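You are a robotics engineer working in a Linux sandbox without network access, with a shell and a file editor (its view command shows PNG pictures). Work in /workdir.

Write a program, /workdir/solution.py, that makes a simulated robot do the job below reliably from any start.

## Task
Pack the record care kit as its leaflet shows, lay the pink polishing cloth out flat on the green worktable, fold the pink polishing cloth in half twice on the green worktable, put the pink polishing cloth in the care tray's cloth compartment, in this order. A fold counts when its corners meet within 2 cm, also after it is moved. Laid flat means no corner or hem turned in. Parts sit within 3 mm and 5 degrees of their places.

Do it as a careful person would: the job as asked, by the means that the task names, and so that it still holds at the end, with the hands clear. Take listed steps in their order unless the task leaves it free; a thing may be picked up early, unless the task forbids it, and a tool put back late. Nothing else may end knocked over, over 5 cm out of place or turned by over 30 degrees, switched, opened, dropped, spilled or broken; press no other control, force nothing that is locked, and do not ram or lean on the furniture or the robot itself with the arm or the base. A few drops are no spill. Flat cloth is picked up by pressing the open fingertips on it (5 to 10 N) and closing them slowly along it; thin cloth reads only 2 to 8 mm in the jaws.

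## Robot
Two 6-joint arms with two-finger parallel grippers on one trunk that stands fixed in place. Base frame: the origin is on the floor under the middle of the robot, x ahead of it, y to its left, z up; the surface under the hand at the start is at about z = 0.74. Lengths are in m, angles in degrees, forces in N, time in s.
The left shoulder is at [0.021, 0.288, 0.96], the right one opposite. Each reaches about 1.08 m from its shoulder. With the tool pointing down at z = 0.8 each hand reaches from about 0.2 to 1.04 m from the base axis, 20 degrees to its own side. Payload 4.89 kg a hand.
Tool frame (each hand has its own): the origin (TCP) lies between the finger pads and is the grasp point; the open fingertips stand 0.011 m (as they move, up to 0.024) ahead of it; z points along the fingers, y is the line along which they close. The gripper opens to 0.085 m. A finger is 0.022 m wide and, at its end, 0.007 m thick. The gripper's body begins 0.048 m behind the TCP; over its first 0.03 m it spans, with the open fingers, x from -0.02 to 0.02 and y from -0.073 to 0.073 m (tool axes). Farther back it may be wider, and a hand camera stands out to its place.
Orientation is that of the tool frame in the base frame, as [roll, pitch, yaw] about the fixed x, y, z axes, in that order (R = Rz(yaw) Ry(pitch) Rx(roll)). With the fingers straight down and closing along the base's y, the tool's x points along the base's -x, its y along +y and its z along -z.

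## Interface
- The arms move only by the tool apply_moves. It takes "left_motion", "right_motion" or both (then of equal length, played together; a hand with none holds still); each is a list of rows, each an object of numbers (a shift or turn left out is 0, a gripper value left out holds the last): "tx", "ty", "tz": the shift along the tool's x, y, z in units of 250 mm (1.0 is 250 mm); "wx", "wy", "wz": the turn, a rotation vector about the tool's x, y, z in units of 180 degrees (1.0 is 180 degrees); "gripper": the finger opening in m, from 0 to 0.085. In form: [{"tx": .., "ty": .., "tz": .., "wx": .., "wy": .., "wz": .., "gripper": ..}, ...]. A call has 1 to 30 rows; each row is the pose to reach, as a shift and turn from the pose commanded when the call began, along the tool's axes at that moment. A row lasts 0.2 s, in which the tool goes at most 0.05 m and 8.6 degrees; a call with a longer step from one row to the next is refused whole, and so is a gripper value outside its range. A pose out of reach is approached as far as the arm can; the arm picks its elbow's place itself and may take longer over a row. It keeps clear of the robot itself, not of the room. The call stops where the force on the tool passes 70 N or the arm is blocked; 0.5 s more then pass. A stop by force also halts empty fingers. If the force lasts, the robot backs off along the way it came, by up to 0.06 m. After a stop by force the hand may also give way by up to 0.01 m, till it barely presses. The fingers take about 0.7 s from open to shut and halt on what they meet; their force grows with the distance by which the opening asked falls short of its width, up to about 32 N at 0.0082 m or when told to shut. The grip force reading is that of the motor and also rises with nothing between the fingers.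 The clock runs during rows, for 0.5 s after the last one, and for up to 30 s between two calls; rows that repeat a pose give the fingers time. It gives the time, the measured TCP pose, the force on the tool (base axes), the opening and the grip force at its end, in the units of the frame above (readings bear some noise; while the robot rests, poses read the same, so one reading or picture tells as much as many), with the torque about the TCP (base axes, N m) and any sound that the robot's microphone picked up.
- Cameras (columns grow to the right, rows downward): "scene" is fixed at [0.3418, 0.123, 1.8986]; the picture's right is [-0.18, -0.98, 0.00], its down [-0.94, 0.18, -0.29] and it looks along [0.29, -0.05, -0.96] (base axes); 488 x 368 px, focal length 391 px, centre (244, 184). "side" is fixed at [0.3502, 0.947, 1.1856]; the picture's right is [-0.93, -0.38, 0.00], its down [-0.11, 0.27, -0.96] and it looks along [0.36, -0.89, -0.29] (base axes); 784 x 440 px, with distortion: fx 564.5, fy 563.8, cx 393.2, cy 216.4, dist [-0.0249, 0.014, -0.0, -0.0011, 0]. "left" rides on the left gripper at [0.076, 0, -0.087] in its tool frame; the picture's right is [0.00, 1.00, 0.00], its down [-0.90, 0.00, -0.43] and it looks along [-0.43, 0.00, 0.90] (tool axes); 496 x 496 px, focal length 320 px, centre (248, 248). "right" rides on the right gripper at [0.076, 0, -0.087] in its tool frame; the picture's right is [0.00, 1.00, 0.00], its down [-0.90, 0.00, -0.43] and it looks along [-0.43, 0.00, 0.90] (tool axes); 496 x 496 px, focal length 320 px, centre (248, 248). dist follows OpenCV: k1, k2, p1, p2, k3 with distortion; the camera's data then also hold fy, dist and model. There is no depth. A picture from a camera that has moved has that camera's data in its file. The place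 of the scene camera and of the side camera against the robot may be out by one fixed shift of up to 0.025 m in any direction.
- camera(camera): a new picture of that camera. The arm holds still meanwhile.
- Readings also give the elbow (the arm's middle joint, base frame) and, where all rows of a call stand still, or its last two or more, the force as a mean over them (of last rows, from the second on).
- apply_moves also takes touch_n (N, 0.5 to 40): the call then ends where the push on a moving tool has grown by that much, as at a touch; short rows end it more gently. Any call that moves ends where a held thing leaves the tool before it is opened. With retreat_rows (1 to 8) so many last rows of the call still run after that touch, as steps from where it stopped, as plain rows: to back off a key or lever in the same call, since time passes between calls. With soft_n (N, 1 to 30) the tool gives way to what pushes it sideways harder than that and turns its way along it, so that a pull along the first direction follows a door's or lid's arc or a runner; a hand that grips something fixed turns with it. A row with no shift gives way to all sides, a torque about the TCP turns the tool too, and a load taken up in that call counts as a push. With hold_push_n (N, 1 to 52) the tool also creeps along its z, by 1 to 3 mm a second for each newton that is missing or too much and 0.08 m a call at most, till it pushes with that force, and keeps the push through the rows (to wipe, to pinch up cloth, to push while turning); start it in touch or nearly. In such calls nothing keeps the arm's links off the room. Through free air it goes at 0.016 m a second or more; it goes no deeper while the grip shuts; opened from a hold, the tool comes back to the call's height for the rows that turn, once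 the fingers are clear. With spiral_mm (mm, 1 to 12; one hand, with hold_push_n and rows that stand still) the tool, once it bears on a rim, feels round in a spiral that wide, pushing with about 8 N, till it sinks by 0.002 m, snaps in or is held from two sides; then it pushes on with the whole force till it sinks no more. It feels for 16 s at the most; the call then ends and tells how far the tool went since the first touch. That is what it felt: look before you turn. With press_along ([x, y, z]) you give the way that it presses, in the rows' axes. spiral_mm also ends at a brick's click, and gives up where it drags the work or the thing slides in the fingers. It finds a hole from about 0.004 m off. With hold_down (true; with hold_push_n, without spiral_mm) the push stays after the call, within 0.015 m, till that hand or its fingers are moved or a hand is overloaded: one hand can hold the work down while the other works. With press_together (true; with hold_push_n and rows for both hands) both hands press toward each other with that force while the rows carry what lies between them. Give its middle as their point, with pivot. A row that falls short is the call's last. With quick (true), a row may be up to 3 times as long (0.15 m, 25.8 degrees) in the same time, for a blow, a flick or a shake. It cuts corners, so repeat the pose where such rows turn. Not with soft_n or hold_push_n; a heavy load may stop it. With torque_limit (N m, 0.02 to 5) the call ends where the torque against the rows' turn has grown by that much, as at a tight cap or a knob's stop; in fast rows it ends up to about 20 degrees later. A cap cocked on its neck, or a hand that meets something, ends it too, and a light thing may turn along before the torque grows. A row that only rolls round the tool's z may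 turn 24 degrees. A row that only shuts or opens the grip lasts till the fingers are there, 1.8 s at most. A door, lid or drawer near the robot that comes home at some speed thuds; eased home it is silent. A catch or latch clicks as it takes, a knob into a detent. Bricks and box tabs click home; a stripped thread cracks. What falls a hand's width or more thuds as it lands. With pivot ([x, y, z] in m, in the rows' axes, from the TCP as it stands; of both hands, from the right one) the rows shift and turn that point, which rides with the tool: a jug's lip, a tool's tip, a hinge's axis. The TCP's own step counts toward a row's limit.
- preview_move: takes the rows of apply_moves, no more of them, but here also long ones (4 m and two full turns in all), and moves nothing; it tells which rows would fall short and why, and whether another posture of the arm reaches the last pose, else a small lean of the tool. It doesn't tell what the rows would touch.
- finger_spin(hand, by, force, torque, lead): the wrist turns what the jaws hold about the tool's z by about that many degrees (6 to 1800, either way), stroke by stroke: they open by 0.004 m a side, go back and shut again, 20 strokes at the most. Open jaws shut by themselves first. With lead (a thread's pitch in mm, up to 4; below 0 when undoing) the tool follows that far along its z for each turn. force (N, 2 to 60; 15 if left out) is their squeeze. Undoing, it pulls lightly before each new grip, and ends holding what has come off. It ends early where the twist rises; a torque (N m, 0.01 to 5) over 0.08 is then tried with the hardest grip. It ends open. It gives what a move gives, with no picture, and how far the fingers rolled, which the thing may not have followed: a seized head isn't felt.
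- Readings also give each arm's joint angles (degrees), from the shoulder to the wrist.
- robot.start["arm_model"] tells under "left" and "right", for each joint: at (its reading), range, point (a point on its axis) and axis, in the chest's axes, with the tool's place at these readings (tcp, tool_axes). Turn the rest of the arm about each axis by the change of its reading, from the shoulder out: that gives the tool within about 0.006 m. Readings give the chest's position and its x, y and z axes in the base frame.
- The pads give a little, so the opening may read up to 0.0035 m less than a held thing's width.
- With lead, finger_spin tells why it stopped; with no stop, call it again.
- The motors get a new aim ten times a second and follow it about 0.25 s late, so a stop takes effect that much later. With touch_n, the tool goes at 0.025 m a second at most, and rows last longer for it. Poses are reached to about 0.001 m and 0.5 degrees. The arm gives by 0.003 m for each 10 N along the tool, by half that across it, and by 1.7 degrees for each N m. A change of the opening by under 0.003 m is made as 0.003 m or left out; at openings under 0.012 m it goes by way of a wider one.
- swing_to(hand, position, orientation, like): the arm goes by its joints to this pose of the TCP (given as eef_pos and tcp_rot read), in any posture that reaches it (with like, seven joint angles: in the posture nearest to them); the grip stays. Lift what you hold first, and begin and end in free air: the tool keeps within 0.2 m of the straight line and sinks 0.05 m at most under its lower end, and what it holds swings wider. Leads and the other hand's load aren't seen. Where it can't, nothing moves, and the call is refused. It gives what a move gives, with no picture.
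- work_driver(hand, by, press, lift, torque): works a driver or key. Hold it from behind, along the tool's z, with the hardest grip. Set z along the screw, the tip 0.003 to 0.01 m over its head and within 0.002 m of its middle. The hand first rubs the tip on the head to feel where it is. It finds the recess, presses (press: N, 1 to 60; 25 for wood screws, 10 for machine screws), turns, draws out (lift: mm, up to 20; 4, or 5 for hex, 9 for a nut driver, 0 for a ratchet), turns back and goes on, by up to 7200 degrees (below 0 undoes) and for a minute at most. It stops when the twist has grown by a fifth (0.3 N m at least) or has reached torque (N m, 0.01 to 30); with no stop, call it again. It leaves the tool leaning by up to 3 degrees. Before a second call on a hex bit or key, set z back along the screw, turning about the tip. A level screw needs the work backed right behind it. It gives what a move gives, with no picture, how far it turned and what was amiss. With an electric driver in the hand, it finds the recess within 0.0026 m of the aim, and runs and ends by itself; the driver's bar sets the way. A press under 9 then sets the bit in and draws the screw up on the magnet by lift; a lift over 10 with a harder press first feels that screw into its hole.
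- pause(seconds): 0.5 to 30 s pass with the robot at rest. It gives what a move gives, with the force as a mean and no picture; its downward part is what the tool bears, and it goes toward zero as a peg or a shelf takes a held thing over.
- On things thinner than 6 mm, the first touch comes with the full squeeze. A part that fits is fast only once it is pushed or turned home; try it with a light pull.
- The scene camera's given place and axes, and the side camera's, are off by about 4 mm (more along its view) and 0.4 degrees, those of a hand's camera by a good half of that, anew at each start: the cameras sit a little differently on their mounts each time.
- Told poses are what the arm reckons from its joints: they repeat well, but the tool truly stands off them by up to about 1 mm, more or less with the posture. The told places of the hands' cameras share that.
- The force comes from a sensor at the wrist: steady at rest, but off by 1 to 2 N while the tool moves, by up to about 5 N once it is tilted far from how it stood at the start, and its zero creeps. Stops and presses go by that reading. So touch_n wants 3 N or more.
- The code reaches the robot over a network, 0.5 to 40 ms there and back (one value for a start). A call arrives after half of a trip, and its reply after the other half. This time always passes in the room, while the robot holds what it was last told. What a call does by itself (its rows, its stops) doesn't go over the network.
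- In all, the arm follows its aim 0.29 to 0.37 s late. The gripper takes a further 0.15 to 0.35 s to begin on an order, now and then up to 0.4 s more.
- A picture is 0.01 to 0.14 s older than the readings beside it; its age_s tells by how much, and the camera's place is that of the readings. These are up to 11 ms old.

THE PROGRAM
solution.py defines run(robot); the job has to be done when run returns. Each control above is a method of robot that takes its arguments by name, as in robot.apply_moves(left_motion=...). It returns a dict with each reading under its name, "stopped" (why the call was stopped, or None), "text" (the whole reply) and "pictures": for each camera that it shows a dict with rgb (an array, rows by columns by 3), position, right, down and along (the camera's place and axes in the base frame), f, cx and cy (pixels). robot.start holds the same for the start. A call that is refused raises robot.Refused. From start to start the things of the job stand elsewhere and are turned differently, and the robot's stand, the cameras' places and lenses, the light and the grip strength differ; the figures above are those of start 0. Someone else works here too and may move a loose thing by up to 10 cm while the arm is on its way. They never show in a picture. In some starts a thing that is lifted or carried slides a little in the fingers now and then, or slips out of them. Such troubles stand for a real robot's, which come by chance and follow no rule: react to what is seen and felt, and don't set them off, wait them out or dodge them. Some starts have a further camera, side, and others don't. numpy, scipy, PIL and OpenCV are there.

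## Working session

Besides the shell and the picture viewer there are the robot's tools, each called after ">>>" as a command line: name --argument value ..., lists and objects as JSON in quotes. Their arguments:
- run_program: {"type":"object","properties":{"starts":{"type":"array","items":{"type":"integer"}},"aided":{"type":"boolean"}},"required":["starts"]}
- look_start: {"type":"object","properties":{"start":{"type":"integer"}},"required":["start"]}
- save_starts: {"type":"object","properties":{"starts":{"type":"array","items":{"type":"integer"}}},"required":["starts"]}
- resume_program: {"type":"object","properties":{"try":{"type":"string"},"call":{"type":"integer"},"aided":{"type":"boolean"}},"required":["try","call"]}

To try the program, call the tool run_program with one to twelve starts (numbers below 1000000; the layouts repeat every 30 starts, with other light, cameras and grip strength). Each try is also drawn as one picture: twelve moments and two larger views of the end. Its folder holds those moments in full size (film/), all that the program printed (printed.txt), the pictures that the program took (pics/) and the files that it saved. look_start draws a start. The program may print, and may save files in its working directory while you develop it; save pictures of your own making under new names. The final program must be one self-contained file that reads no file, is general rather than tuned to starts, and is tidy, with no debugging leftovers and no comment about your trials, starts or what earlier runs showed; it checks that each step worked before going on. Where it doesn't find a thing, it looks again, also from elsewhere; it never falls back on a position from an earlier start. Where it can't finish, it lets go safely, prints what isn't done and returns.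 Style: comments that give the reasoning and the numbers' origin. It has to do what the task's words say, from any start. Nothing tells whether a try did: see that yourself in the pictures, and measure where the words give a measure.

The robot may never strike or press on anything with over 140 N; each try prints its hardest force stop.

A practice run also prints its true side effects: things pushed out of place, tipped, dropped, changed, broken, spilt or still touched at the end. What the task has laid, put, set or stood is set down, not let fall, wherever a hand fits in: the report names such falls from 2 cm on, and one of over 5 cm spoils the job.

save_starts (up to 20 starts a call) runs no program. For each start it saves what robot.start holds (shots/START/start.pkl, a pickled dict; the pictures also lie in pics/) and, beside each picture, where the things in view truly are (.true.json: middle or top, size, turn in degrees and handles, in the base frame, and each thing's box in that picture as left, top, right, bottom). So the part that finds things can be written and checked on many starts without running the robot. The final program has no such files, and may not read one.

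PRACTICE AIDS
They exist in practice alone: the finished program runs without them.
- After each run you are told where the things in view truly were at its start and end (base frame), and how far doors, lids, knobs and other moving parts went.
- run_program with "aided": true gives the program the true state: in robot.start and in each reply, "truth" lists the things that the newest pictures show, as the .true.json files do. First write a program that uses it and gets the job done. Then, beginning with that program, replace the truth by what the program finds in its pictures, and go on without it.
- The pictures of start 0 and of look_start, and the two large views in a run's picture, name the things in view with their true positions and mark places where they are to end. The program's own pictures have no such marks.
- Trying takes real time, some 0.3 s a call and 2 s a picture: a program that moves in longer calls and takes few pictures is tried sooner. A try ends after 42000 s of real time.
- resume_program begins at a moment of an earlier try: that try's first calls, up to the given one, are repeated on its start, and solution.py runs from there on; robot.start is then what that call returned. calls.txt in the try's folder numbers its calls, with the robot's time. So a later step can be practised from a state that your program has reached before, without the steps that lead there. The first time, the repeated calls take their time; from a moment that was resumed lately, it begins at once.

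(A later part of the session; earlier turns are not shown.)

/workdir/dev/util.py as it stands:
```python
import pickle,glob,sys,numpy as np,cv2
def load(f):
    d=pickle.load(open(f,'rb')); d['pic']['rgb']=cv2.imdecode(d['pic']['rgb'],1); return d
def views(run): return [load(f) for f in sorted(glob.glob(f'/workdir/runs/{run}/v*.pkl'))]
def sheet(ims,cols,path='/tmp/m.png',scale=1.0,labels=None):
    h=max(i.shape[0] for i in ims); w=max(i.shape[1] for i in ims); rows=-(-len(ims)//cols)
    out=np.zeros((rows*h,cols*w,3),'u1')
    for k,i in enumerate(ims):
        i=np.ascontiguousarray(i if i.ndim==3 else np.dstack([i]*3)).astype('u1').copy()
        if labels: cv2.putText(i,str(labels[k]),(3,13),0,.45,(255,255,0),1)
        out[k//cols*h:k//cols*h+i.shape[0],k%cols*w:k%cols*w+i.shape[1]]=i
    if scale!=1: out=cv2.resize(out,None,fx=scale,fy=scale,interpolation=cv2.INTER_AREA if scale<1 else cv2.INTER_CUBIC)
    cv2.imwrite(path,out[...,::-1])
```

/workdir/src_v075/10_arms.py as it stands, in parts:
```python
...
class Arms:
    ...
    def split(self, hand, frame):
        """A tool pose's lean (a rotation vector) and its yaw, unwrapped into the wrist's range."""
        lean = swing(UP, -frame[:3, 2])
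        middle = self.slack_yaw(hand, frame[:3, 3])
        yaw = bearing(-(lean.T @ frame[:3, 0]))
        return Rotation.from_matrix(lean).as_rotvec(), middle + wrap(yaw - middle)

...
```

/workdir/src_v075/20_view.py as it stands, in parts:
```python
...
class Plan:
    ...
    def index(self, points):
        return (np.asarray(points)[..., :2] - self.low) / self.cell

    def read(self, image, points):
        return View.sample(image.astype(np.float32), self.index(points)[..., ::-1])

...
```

View /tmp/m.png

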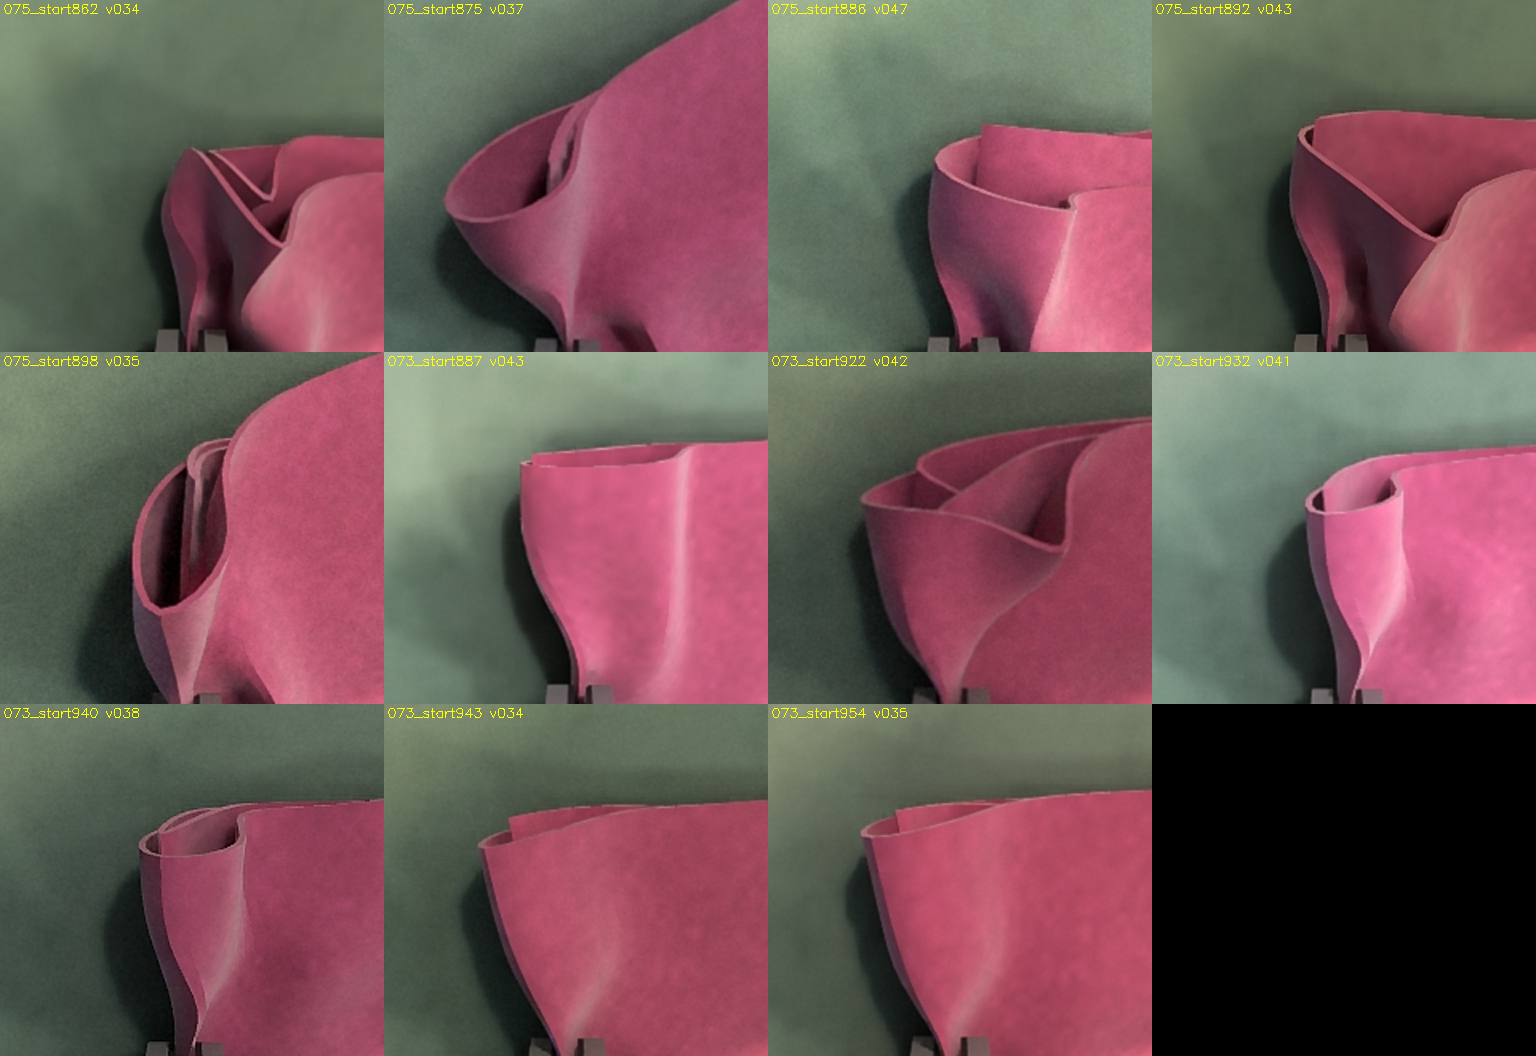

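```bash
cd /workdir && cat > dev/sp.py <<'EOF'
import sys, glob, re, numpy as np
for run in sorted(f for r in sys.argv[1:] for f in glob.glob(f'/workdir/runs/{r}_start*/log.txt')):
    L = open(run).read().split('\n')
    for i, l in enumerate(L):
        if not l.startswith('> stow'): continue
        try:
            b = next(x for x in L[i::-1] if x.startswith('CLOTH')); j = next(k for k in range(i, len(L)) if L[k].startswith('CLOTH taken')); a = L[j]
            P = lambda x: np.array([[float(v) for v in w.split(',')] for w in x.split()[2:6]])
            h = [x for x in L[i:j] if 'hold_push' in x][0]; pos = eval(h[h.index("('"):].split(') (')[0].rstrip(')') + ')')
            u = np.array([np.cos(np.radians(pos[2][2] - 90)), np.sin(np.radians(pos[2][2] - 90))])
            d = (P(a) - P(b))[:, :2] @ u; t = next(x for x in L[j:] if x.startswith('R tray')); g = next(x for x in L[j:] if x.startswith('R stowgrip')).split()[-1]
            q = next(x for x in L[i::-1] if x.startswith('R quarter') or x.startswith('R pressed'))
            print(run.split('/')[-2], 'moved in', ' '.join('%4.0f' % x for x in d), '| z %.1f' % (1000 * pos[1][2] - 764), 'F', pos[3], 'gap %.1f' % (1000 * pos[4]), g, '| top', re.search(r'top (\d+)', q)[1], 'err', re.search(r'err (\d+)', q)[1], '->', re.search(r'err (\d+)', t)[1], 'spans', re.search(r'\[.*\]', q)[0])
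        except Exception as e: print(run.split('/')[-2], '?', repr(e)[:60])
EOF
python dev/sp.py 068 069 070 071 072 073 075; grep -n "EDGE_PINCH\|drift" src_v05*/68_stow.py src_v06*/68_stow.py | cut -c1-170 | head -20; ls dev/*.py | tr '\n' ' '; cat dev/n1.py dev/c0.py
```

```text
068_start110 ? StopIteration()
068_start123 ? StopIteration()
068_start126 ? StopIteration()
068_start140 ? StopIteration()
068_start351 ? StopIteration()
068_start421 ? StopIteration()
068_start451 ? StopIteration()
068_start883 ? StopIteration()
068_start913 ? StopIteration()
068_start94 ? StopIteration()
068_start96 ? StopIteration()
070_start110 ? StopIteration()
070_start123 ? StopIteration()
070_start124 ? StopIteration()
070_start126 ? StopIteration()
070_start140 ? StopIteration()
070_start351 ? StopIteration()
070_start421 ? StopIteration()
070_start451 ? StopIteration()
070_start883 ? StopIteration()
070_start913 ? StopIteration()
070_start94 ? StopIteration()
070_start96 ? StopIteration()
071_start960 moved in  -26   -4   -5   -4 | z 2.4 F [-2.2, -2.0, 7.3] gap 4.8 4.4 | top 22 err 24 -> 42 spans [132.7 135.8]
071_start962 moved in    2    2    2    1 | z 2.4 F [-2.8, 1.1, 7.2] gap 6.0 4.8 | top 20 err 18 -> 13 spans [132.2 133.9]
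071_start968 moved in    4    4    2    2 | z 2.9 F [-2.6, -1.1, 7.4] gap 5.2 4.8 | top 19 err 16 -> 14 spans [133.2 134.7]
071_start970 moved in    2    4    4    4 | z 2.8 F [-0.6, -0.2, 7.0] gap 4.7 4.4 | top 22 err 27 -> 25 spans [133.9 135.1]
071_start972 moved in   -0   -0   -1   -1 | z 2.2 F [-1.8, -1.0, 8.0] gap 4.8 4.4 | top 22 err 14 -> 14 spans [133.2 135.7]
071_start975 moved in    3    3    4    2 | z 3.2 F [-2.2, -1.2, 6.2] gap 4.0 3.6 | top 21 err 20 -> 13 spans [133.4 135. ]
071_start977 moved in    4   -4    5    3 | z 2.8 F [-1.6, 0.2, 6.8] gap 5.8 4.3 | top 15 err 27 -> 22 spans [130.2 135.5]
071_start979 moved in    1    1    1    1 | z 2.7 F [-2.1, -1.3, 6.5] gap 4.4 4.1 | top 21 err 18 -> 12 spans [133.  135.9]
071_start982 moved in    4    3    2   -4 | z 2.8 F [-1.3, -0.6, 6.5] gap 4.0 3.6 | top 21 err 21 -> 30 spans [131.5 133.3]
071_start985 moved in    1   -0   -0    1 | z 2.7 F [-3.4, -0.8, 6.8] gap 5.3 4.2 | top 26 err 21 -> 13 spans [133.7 135.7]
071_start988 moved in    2    1    0    0 | z 2.6 F [-2.1, 0.1, 6.8] gap 4.0 3.7 | top 22 err 21 -> 15 spans [133.4 136.2]
072_start907 moved in    3    2    2    1 | z 2.3 F [-1.5, 0.4, 7.6] gap 5.1 4.7 | top 18 err 11 -> 10 spans [133.1 133.9]
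072_start909 moved in    5    4    4    5 | z 2.7 F [-1.5, -0.1, 6.7] gap 6.4 4.3 | top 22 err 13 -> 10 spans [134.2 134.4]
072_start911 moved in   -1    1    0    0 | z 3.3 F [-1.7, 0.5, 7.1] gap 4.9 4.6 | top 15 err 9 -> 10 spans [131.4 134.9]
072_start914 moved in    0   -1    3    2 | z 2.6 F [-1.8, -0.6, 7.4] gap 4.4 4.1 | top 17 err 14 -> 11 spans [133.5 133.7]
072_start923 moved in    1   -0   -0   -1 | z 2.6 F [-2.2, 0.7, 6.5] gap 4.8 4.3 | top 16 err 13 -> 12 spans [133.6 134.9]
072_start924 moved in   -0   -0   -0   -0 | z 3.3 F [-2.0, -0.5, 5.9] gap 5.0 4.0 | top 16 err 13 -> 11 spans [131.9 134.7]
072_start926 moved in    1    1    1    0 | z 2.6 F [-2.2, 0.9, 7.3] gap 4.3 4.1 | top 19 err 16 -> 12 spans [133.4 136. ]
072_start927 moved in    3    1    1    0 | z 3.5 F [-2.9, -0.4, 7.5] gap 5.3 4.7 | top 17 err 11 -> 10 spans [131.3 134.5]
072_start929 moved in    1    1    1   -0 | z 2.8 F [-1.7, -0.4, 7.5] gap 4.6 4.2 | top 22 err 12 -> 10 spans [134.5 135.8]
073_start887 moved in    1    1    1    2 | z 9.2 F [-2.0, 1.0, 7.8] gap 2.8 2.8 | top 34 err 16 -> 9 spans [135.1 137. ]
073_start922 moved in   -7   -7   -7   -6 | z 4.3 F [-1.9, -0.6, 6.6] gap 7.1 4.4 | top 22 err 25 -> 9 spans [129.7 135.5]
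073_start932 moved in   -1   -1   -3    1 | z 2.6 F [-1.9, 0.1, 7.2] gap 4.3 4.1 | top 17 err 17 -> 13 spans [135.1 136.6]
073_start940 moved in   -2   -0    1    1 | z 2.9 F [-2.2, -0.1, 5.9] gap 5.0 4.7 | top 17 err 12 -> 10 spans [134.8 136. ]
073_start943 moved in    3    2    0    1 | z 2.8 F [-1.4, -1.4, 7.0] gap 4.9 4.6 | top 21 err 16 -> 10 spans [131.9 134.3]
073_start954 moved in    2    3    2    2 | z 2.3 F [-2.0, -0.8, 6.2] gap 5.3 4.3 | top 20 err 25 -> 13 spans [131.4 134.7]
075_start862 moved in    2   -9    3    3 | z 3.2 F [-0.1, 2.2, 7.4] gap 3.2 3.2 | top 19 err 21 -> 22 spans [135.7 136.5]
075_start875 moved in  -37   -6   -7   -8 | z 6.7 F [-2.9, -1.6, 7.9] gap 5.6 2.5 | top 25 err 19 -> 46 spans [131.8 140. ]
075_start886 moved in   13   -4   13   12 | z 4.5 F [-1.1, 0.7, 6.1] gap 7.2 4.0 | top 25 err 23 -> 27 spans [131.4 141.5]
075_start892 moved in    7   -8    8    6 | z 6.4 F [-1.6, 0.5, 8.7] gap 6.0 3.2 | top 12 err 15 -> 21 spans [131.2 136. ]
075_start898 moved in  -36   -2   -2   -3 | z 6.5 F [-0.7, -0.2, 6.1] gap 2.8 2.8 | top 22 err 14 -> 42 spans [132.7 136.2]
dev/base0.py dev/base1.py dev/c0.py dev/c1.py dev/c2.py dev/c3.py dev/c4.py dev/c5.py dev/c6.py dev/cf.py dev/cg.py dev/ch.py dev/clean_076.py dev/colstat.py dev/coltab.py dev/cq.py dev/crop.py dev/cs.py dev/cv.py dev/cx.py dev/d2.py dev/de.py dev/dl.py dev/e1.py dev/e2.py dev/e3.py dev/e4.py dev/e5.py dev/e6.py dev/e7.py dev/e8.py dev/f1.py dev/f2.py dev/f3.py dev/f4.py dev/flat.py dev/fp.py dev/g1.py dev/g10.py dev/g11.py dev/g2.py dev/g3.py dev/g4.py dev/g5.py dev/g6.py dev/g7.py dev/g8.py dev/g9.py dev/gp.py dev/gs.py dev/h1.py dev/h2.py dev/h3.py dev/hang.py dev/idx.py dev/ins.py dev/k0.py dev/k1.py dev/k2.py dev/k3.py dev/k4.py dev/k5.py dev/k6.py dev/left.py dev/lib.py dev/lint.py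 dev/m1.py dev/md.py dev/mkq.py dev/mkr.py dev/mkstate.py dev/mock.py dev/mock2.py dev/mock3.py dev/mont.py dev/n1.py dev/n2.py dev/n3.py dev/ov.py dev/ov2.py dev/p1.py dev/p2.py dev/pc.py dev/pk.py dev/prof.py dev/q0.py dev/q1.py dev/qs.py dev/r0.py dev/r1.py dev/r2.py dev/raw.py dev/s1.py dev/sh.py dev/shim.py dev/sl.py dev/sp.py dev/sq.py dev/st.py dev/st2.py dev/st3.py dev/st4.py dev/st5.py dev/st6.py dev/state.py dev/state2.py dev/sv.py dev/trace.py dev/tray_fit.py dev/tv.py dev/u1.py dev/util.py dev/v1.py dev/wb.py dev/x1.py dev/x10.py dev/x11.py dev/x12.py dev/x2.py dev/x3.py dev/x4.py dev/x5.py dev/x6.py dev/x7.py dev/x8.py dev/x9.py dev/zh.py dev/zs.py dev/zz.py LIMIT[0] = 1500
import random as _random
ORDER = [0, 1, 2, 3]; AX = [AHEAD]
def look_truth():
    SPY[0].camera('scene'); return np.array(TRUTH['pink polishing cloth']['own_corners']) * 1000, 1000 * (TRUTH['pink polishing cloth']['top_z'] - TABLE_Z)
def now_truth(): return np.array(TRUTH['pink polishing cloth']['own_corners']) * 1000, 1000 * (TRUTH['pink polishing cloth']['top_z'] - TABLE_Z)
def f0(a): return ' '.join('%4.0f' % x for x in a)
def strip_order(u):
    S, top = now_truth(); far = np.argsort(-S[:, :2] @ u)
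    a, b = far[:2]; na = [k for k in far[2:] if (k - a) % 2][0]; nb = [k for k in far[2:] if k != na][0]
    ORDER[:] = [a, b, nb, na] if S[a, 2] + S[na, 2] > S[b, 2] + S[nb, 2] else [b, a, na, nb]
    return S[ORDER], top
def rec(tag, cloth):
    u = AX[0]; F, top = now_truth(); F = F[ORDER]; D = F - F[0]
    err = max(dist(a, b) for a in F for b in F)
    log('R', tag, 'v%d' % SPY[0].n, '| al', f0(D[1:, :2] @ u), 'lat', f0(D[1:, :2] @ left_of(u)), 'dz', f0(D[1:, 2]), 'top %.0f' % top, '| err %.0f' % err, 'spans %s' % (1000 * cloth.spans()).round(1), 'real %.0f' % (_time.time() - SPY[0].t0))
_lf = lies_folded
def lies_folded(cloth, length, tol):
    ok = _lf(cloth, length, tol)
    try:
        if length > 0.2:
            u = AX[0] = -left_of(cloth.axis(LEFT)); S, top = strip_order(u); v = left_of(u)
            log('R strip', ok, 'v%d' % SPY[0].n, 'far', f0([(S[1] - S[0])[:2] @ u, (S[1] - S[0])[:2] @ v]), 'near', f0([(S[2] - S[3])[:2] @ u, (S[2] - S[3])[:2] @ v]), 'top %.0f' % top, 'spans', (1000 * cloth.spans()).round(), 'real %.0f' % (_time.time() - SPY[0].t0))
        else: rec('quarter %s' % ok, cloth)
    except Exception as e: log('R ?', ok, (1000 * cloth.spans()).round())
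    return ok
_see3 = ClothHands.see
def see3(self, *a, **k):
    o = _see3(self, *a, **k)
    if len(a) > 1 and a[1] > POCKET_FLOOR:
        rec('tray', o); _pickle.dump((self.bench.tray, self.bench.mount, self.bench.gains), open('tray%d.pkl' % SPY[0].n, 'wb'))
    return o
ClothHands.see = see3
_pa = Stower.put_away
def pa(self, *a):
    ok = _pa(self, *a); log('R put_away', ok); return ok
Stower.put_away = pa
def tell(owner, name, text):
    old = getattr(owner, name)
    def g(self, *a, **k):
        r = old(self, *a, **k); log('R', name, text(self, r, *a)); return r
    setattr(owner, name, g)
tell(Folder, 'raise_arch', lambda s, r, fold, hems, out: 'None' if r is None else '%s gap %.1f' % ((1000 * (r - hems)).round(), 1000 * s.arms.gap('right')))
tell(Folder, 'clamp_arch', lambda s, r, *a: '%s %.1f' % (r, 1000 * s.arms.gap('left')))
tell(Flattener, 'lay_flat', lambda s, r: 'open %s area %.3f real %.0f' % (TRUTH['pink polishing cloth']['lies_open'], r.area / CLOTH_SIDE ** 2, _time.time() - SPY[0].t0))
_tk = ClothHands.take
def tk(self, *a, **k):
    r = _tk(self, *a, **k)
    if SPY[0].tag.startswith('stow'): log('R stowgrip', r, *['%.1f' % (1000 * self.arms.gap(h)) for h in k if h in HANDS])
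    return r
ClothHands.take = tk
trace(Packer, 'pack', enter=True); trace(Packer, 'pick', 'insert', 'set_down', 'all_seated')
def truth(tag):
    t = TRUTH.get('pink polishing cloth')
    if not t: return np.zeros((4, 3))
    C = np.array(t['own_corners']); d = lambda i, j: '%.0f' % (1000 * dist(C[i], C[j]))
    log('CLOTH', tag, *['%.0f,%.0f,%.0f' % tuple((c - [0, 0, TABLE_Z]) * 1000) for c in C], 'open', t['lies_open'], 'top %.0f' % (1000 * (t['top_z'] - TABLE_Z)), 'd', d(0, 1), d(1, 2), d(2, 3), d(3, 0), 'x', d(0, 2), d(1, 3)); LAST[:] = C; return C
LAST = np.zeros((4, 3))
def who(tip):
    d = dist(LAST[:, :2], tip); return '*%d' % d.argmin() if d.min() < 0.015 else '-'
_see = ClothHands.see
def see(self, *a, **k):
    o = _see(self, *a, **k); C = truth('see'); q = o.quad()
    log('  OUT sides', (dist(q, np.roll(q, -1, 0)) * 1000).round(), 'span', (1000 * o.spans()).round(), 'area %.3f' % (o.area / CLOTH_SIDE ** 2), 'FLAT' * bool(lies_flat(o)), o.real.all(), *['%.0f,%.0f:%.2f%s' % (*c.tip * 1000, c.chance, who(c.tip)) for c in sorted(o.corners(), key=lambda c: -c.chance)[:5]])
    return o
ClothHands.see = see
_lg = ClothHands.let_go
def lg(self, *hands, **kw):
    SPY[0].camera('scene'); truth('letgo'); _lg(self, *hands, **kw)
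ClothHands.let_go = lg
_dr = ClothHands.drape
def dr(self, hands, *a, **kw):
    SPY[0].camera('side' if 'side' in SPY[0].start.get('pictures', {'side': 1}) else 'scene'); truth('hanging')
    log('  GRIP', *['%s:%s/%.0f' % (h[0], dist(LAST, self.tip(h)).argmin(), 1000 * dist(LAST, self.tip(h)).min()) for h in hands], '%.0f' % (1000 * dist(*map(self.tip, HANDS))), a[0])
    return _dr(self, hands, *a, **kw)
ClothHands.drape = dr
_pi = ClothHands.close
def pi(self, hands, **k):
    g = {h: self.arms.gap(h) for h in hands}; _pi(self, hands, **k)
    if SPY[0].tag.startswith(('fold_twice', 'stow')): SPY[0].camera(list(hands)[0]); truth('taken')
    log('  PINCH', *['%s %.0f,%.0f g%.0f lean%.0f -> %.1f;' % (h[0], *self.tip(h)[:2] * 1000, g[h] * 1000, np.hypot(*self.lean(h)), 1000 * self.arms.gap(h)) for h in hands])
ClothHands.close = pi
_su = ClothHands.survey
def su(self):
    _su(self); log('SPOT', self.spot, self.far_x, TRUTH.get('green worktable', {}).get('top'))
ClothHands.survey = su
trace(Flattener, 'smooth', 'spread', 'pull', 'draw', 'lay_flat', enter=True); trace(Folder, 'fold_once', 'fold_twice', enter=True); trace(Stower, 'stow', 'put_away', enter=True); trace(ClothHands, 'take', 'drape')

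def prepare(robot):
    """Stock, the two parts left of the board, survey."""
    r = Spy(robot); SPY.append(r); bench = Bench(r)
    bench.take_stock(); _pickle.dump((bench.mount, bench.tray), open('mount.pkl', 'wb'))
    if not _os.environ.get('NOPACK'):
        packer = Packer(bench)
        for part in [p for p in KIT if TN[p.name].startswith(('silver', 'blue'))]:
            for k in range(1, 5):
                if part not in bench.packed and (part not in bench.loose or part.middle(bench.loose[part])[1] > bench.tray[1, 3] + 0.12 or k > 1): packer.pack(part, k)
    f = Stower(bench); return r, f
def variant(n, salt=0):
    import zlib
    return zlib.crc32(repr((salt, SPY[0].start['pictures']['scene']['rgb'][::40, ::40].sum())).encode()) % n
def guarded(body):
    def run(robot):
        try: body(*prepare(robot)); log('DONE')
        except GiveUp as e: log('GIVEUP', e)
        except Exception:
            import traceback; log('CRASH', traceback.format_exc())
        SPY[0].camera('scene'); truth('end')
    return run
def cheat():
    """Corner chances and pairs from the truth."""
    def worth(self, c): return (1.0 if dist(LAST[:, :2], c.tip).min() < 0.009 else 0.3 if who(c.tip) != '-' else 0.05) * c.chance * 0.4 ** sum(dist(c.tip, p) < 0.04 for p in self.tried)
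    Flattener.worth = worth
    old = Flattener.pairs
    def pairs(self, cloth, corners):
        odd = lambda a, b: (dist(LAST[:, :2], a.tip).argmin() - dist(LAST[:, :2], b.tip).argmin()) % 2
        return sorted([(w * (1 if odd(a, b) else 0.05), a, b) for w, a, b in old(self, cloth, corners)], key=lambda e: -e[0])
    Flattener.pairs = pairs
LIMIT = [4800]
_see2 = ClothHands.see
def see2(self, *a, **k):
    if _time.time() - SPY[0].t0 > LIMIT[0] and SPY[0].tag.startswith('lay_flat'):
        _see2(self, *a, **k); raise GiveUp('dev time')
    return _see2(self, *a, **k)
ClothHands.see = see2grep: src_v05*/68_stow.py: No such file or directory
grep: src_v06*/68_stow.py: No such file or directory
```

```bash
cd /workdir && python - <<'EOF'
import glob, re, numpy as np
B = {}
for f in glob.glob('runs/06[0-9]_*/log.txt') + glob.glob('runs/07[0-5]_*/log.txt') + glob.glob('runs/0[23][0-9]_*/log.txt'):
    for l in open(f):
        m = re.search(r"quick.* t ([\d.]+) .*\('r', \[.*?\], \[.*?\], (\[.*?\])", l)
        if m: B.setdefault(int(float(m[1]) // 150), []).append(eval(m[2])[2])
for k in sorted(B): print(k * 150, len(B[k]), 'Fz mean %.2f sd %.2f' % (np.mean(B[k]), np.std(B[k])), np.percentile(B[k], [2, 98]).round(1))
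EOF
for f in runs/069_*/log.txt; do echo $f $(grep -A3 '^< stow' $f | grep -c .) $(awk '/^< stow/{s=1} s&&/OUT sides/{print $8,$9,$10,$11; s=0}' $f | tr '\n' '|'); done; grep -il "closed" dev/*.py; grep -n "ARCH_TILT =" runs/07[0-6]_start*/solution.py | awk -F: '{print substr($1,6,3), $3}' | cut -c1-30 | sort | uniq -c
```

```text
0 3703 Fz mean 0.04 sd 0.54 [-1.   1.2]
150 2050 Fz mean 0.06 sd 0.59 [-1.   1.4]
300 618 Fz mean 0.08 sd 0.57 [-1.1  1.4]
450 178 Fz mean 0.08 sd 0.56 [-0.9  1.2]
600 50 Fz mean 0.20 sd 0.56 [-0.7  1.2]
runs/069_start110/log.txt 0
runs/069_start123/log.txt 0
runs/069_start124/log.txt 0
runs/069_start126/log.txt 0
runs/069_start140/log.txt 0
runs/069_start351/log.txt 0
runs/069_start421/log.txt 0
runs/069_start451/log.txt 0
runs/069_start883/log.txt 0
runs/069_start913/log.txt 0
runs/069_start94/log.txt 0
runs/069_start96/log.txt 0
dev/k5.py
dev/k6.py
     12 072     ARCH_TILT = [2.5, 5.5]
     12 072 ARCH_TILT = 3.0           
     12 073 ARCH_TILT = 4.5           
      1 074 ARCH_TILT = 4.5           
     12 075 ARCH_TILT = 4.5           
     12 076 ARCH_TILT = 4.5           
```

```bash
cd /workdir && cat dev/s1.py | head -70; cat dev/mkq.py | head -30; for r in 064 065 066 067 068 069 070; do echo "$r: $(ls -d runs/${r}_* | wc -l) $(tail -45 $(ls runs/${r}_*/solution.py | head -1) | grep -E 'variant|VAR|MODE' | head -3 | cut -c1-220)"; done
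```

```text
"""s1.py PREFIX...: fold 1: flat shape, hang and result"""
import sys,glob,re,numpy as np
def C(l): return np.array([[float(x) for x in w.split(',')] for w in l.split()[2:6]])
for pre in sys.argv[1:]:
  for r in sorted(glob.glob(f'/workdir/runs/{pre}*')):
    L=open(r+'/log.txt').read().split('\n')
    for i in [k for k,l in enumerate(L) if l.startswith('> fold_once')]:
        sl=[l for l in L[:i] if l.startswith('CLOTH see')][-1]; S=C(sl); B=L[i+1:]; ar=re.search(r'area ([\d.]+)',[l for l in L[:i] if 'OUT' in l][-1])[1]
        g=lambda t:next((l for l in B[:70] if l.startswith(t)),None)
        if not(g('CLOTH hanging') and g('  PINCH l') and g('CLOTH see')): continue
        m=re.findall(r'([lr]) (\d+),(-?\d+) g(\d+) lean(\d+) -> ([\d.]+)',g('  PINCH l'))
        if len(m)<2: continue
        p=[np.array(x[1:3],float) for x in m]; F=C(g('CLOTH see')); H=C(g('CLOTH hanging'))
        a=(p[0]-p[1])/np.linalg.norm(p[0]-p[1]); b=np.array([a[1],-a[0]]); c=(p[0]+p[1])/2
        k=lambda sa,sb:int(np.argmax((S[:,:2]-c)@(sa*a+sb*b)))
        o=[k(1,-1),k(1,1),k(-1,1),k(-1,-1)]   # top left, bottom left, bottom right, top right
        u=np.array([.966,.259]); v=np.array([-.259,.966]); f0=lambda a:' '.join('%4.0f'%x for x in a)
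        d=lambda X,w:[(X[o[1],:2]-X[o[0],:2])@w,(X[o[2],:2]-X[o[3],:2])@w]
        hem=lambda X:[np.linalg.norm(X[o[0]]-X[o[3]]),np.linalg.norm(X[o[1]]-X[o[2]])]
        print(r[-12:].replace('_start',' '),ar,'t'+re.search(r'top (\d+)',sl)[1],'hd %3.0f'%np.degrees(np.arctan2(a[1],a[0])),'| flat sh',f0(d(S,a)),'mid',f0([(S[o[0],:2]+S[o[1],:2]-2*c)@b/2,(S[o[2],:2]+S[o[3],:2]-2*c)@b/2]),'hem',f0(hem(S)),'| hang u',f0(d(H,u)),'v',f0(d(H,v)),'z',f0([H[o[1],2]-H[o[0],2],H[o[2],2]-H[o[3],2]]),'hem',f0(hem(H)),'| end u',f0(d(F,u)),'v',f0(d(F,v)),'hem',f0(hem(F)))
"""mkq.py RUN:call ... -> dev/qs.py with the bench's state at those moments"""
import sys,pickle,re,numpy as np
from util import load
out=[]
for a in sys.argv[1:]:
    run,call=a.split(':'); d=f'/workdir/runs/{run}'; L=open(d+'/log.txt').read()
    n=re.search(r'^ \[%s\] pic v(\d+)'%call,L,re.M).group(1); v=load(f'{d}/v{n}.pkl'); mount,tray=pickle.load(open(d+'/mount.pkl','rb'))
    m=re.search(r'^SPOT \[(.*?)\] (\S+) (\[.*\])',L,re.M)
    t=v['all']['record care tray']
    out.append(dict(name=a,key=np.round(v['pic']['position'],4).tolist(),camera=v['camera'],mount=mount['right'].round(6).tolist(),tray=[*t['centre'][:2],t['yaw']],spot=[float(x) for x in m.group(1).split()],far_x=float(m.group(2)),top=eval(m.group(3))))
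open('/workdir/dev/qs.py','w').write('STATES = %r\n'%out)
064: 1     log('R VAR', name, s, ov, firm)
065: 1     log('R VAR', name, s, ov, firm)
066: 12 
067: 12 
068: 12 
069: 12 
070: 12 
```

```bash
cd /workdir; wc -l src/*.py; cat src/68_stow.py
```

```text
    94 src/00_head.py
   152 src/10_arms.py
    68 src/18_colour.py
   157 src/20_view.py
    36 src/25_kit.py
   125 src/30_shape.py
    30 src/32_parts.py
    32 src/40_fit.py
    95 src/42_tray.py
   185 src/44_search.py
   167 src/50_bench.py
   380 src/55_pack.py
   133 src/60_outline.py
   282 src/62_hands.py
   254 src/64_flatten.py
   185 src/66_fold.py
   104 src/68_stow.py
    34 src/90_run.py
  2513 total
# ------------------------------------------------------------------------------------------------
# Stowing the cloth
# ------------------------------------------------------------------------------------------------

EDGE_PINCH = (0.006, 0.040)             # depth and opening; a bigger bite draws the top layer off the others
STOW_REACH = 0.043                      # the held place ends this far beyond the compartment's middle
RUN_UP = 0.17                           # from this far before that middle the cloth is drawn straight in
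# The fingertips' way from the compartment's middle, and their height.
OVER_THE_RIM = ((-0.15, TRAY_TOP + 0.022), (-0.10, TRAY_TOP + 0.029), (-0.03, TRAY_TOP + 0.022),
                (0.015, TRAY_TOP), (STOW_REACH, POCKET_FLOOR + 0.006))
FOLD_TRIES = 8


class Stower(Folder):
    """Draws the folded cloth into the tray."""

    @property
    def bay(self):
        return apply(self.bench.tray, [CLOTH_BAY[0], 0, 0])[:2]

    def find_tray(self):
        self.bench.track_tray([self.view_of(self.bench.tray[:2, 3], 0.36)])

    def way_in(self):
        """Points on the table that the cloth is drawn past, and the way along which it then enters the tray."""
        to_foam = unit(self.bench.tray[:2, 3] - self.bay)
        if to_foam @ LEFT < 0:
            return [self.bay - RUN_UP * to_foam], to_foam
        # The compartment is at the tray's other end. The cloth goes along behind the tray, and a little
        # too far, since what trails cuts the corner.
        way = left_of(to_foam)
        return [self.bay - (RUN_UP + 0.02) * way + ahead * to_foam for ahead in (0.46, -0.24)], way

    def plan_stowing(self, edge, out, way):
        """A hand that can take the cloth at this edge and end in the compartment, its pinch and its yaw."""
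        turn, end = wrap(bearing(way) - bearing(out)), self.bay + STOW_REACH * way
        for hand in ("right", "left"):
            for yaw in self.yaws_for(hand, edge, bearing(out) + 90, end, turn):
                # The hand leans so that one finger stands on the table and the other on the four layers.
                pinches = self.pinches(hand, yaw, [(edge - EDGE_PINCH[0] * out, EDGE_PINCH[1])], 5 * out)
                released = with_tip(level(end + 0.012 * way, POCKET_FLOOR + 0.006), yaw + turn)
                if pinches and self.is_clear(hand, released, 0.030):
                    return hand, pinches, yaw
        raise GiveUp("no hand gets from the folded cloth to its compartment")

    def stow(self, cloth):
        """Take the folded cloth by its second fold, which wraps all its layers, and draw it over the rim.

        Its loose corners stay on the ground, one on the other; hanging free they would part.
        """
        out = cloth.axis(-AHEAD)
        points, way = self.way_in()
        hand, pinches, yaw = self.plan_stowing(cloth.edge(out), out, way)
        if self.take(drift=-out, **{hand: pinches}):
            held = self.tip(hand)[:2]
            legs = list(zip([held] + points, points))
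            turns = [np.clip(wrap(bearing(goal - start) - bearing(out)), -60, 120) for start, goal in legs]
            # It is first turned on the spot, so that it is never pushed.
            radius = dist(held, cloth.middle)
            path = [self.reaching(hand, level(held + radius * (toward(bearing(out) + turn) - out), TABLE_Z + 0.02),
                                  yaw + turn) for turn in np.linspace(0, turns[0], 5)[1:]]
            legs[0] = tip_of(path[-1])[:2], points[0]
            path += [self.reaching(hand, level(start + share * (goal - start), TABLE_Z + 0.035), yaw + turn)
                     for (start, goal), turn in zip(legs, turns) for share in (0.3, 0.7)]
            yaw += wrap(bearing(way) - bearing(out))
            path += [self.reaching(hand, level(self.bay + run * way, z), yaw) for run, z in OVER_THE_RIM]
            if (self.arms.move(step=0.022, **{hand: path[:-3]})
                    and self.arms.move(step=0.018, settle=1, **{hand: path[-3:]})):
                # The hand moves on as it opens, so that the rear finger doesn't push the upper layer back.
                self.arms.play({hand: [shifted(self.arms.aim[hand], level(run * way))
                                       for run in (0, 0.004, 0.008, 0.012, 0.012)]},
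                               {hand: [0.016, 0.023, 0.030, None, None]})
                self.place = self.bay
        self.let_go(hand)

    def put_away(self, cloth, slack):
        """Stow the folded cloth, and tell whether it then lies in its compartment, still folded."""
        for _ in range(3):
            self.find_tray()
            self.stow(cloth)
            cloth = self.see((0.30, 0.40), POCKET_FLOOR + 0.004)
            if self.ground_at(cloth.middle) > TABLE_Z:
                break
            cloth = self.see((0.34, 0.42), TABLE_Z + 0.004)
            if not lies_folded(cloth, CLOTH_SIDE / 2, 0.015 + slack):
                return False
        self.find_tray()
        points = apply(inverse(self.bench.tray), np.insert(cloth.points, 2, 0, axis=1)) - [CLOTH_BAY[0], 0, 0]
        # Laying it down leaves a wave or two in it, so its outline is less even than on the table.
        excess = cloth.spans() - CLOTH_SIDE / 2
        return outside(CLOTH_BAY[1], points).max() < 0.002 and excess.min() > -0.020 and excess.max() < 0.016 + slack

    def finish(self):
        """Lay flat, fold and stow; whatever goes amiss on the way, the cloth is laid flat again."""
        self.survey()
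        for attempt in range(FOLD_TRIES):
            # Handling stretches the cloth and leaves creases in it, so later tries are allowed a little more.
            slack = 0.0005 * attempt
            cloth = self.fold(self.lay_flat(), slack)
            if cloth and self.put_away(cloth, slack):
                return
        raise GiveUp("the cloth does not lie neatly folded in its compartment")
```

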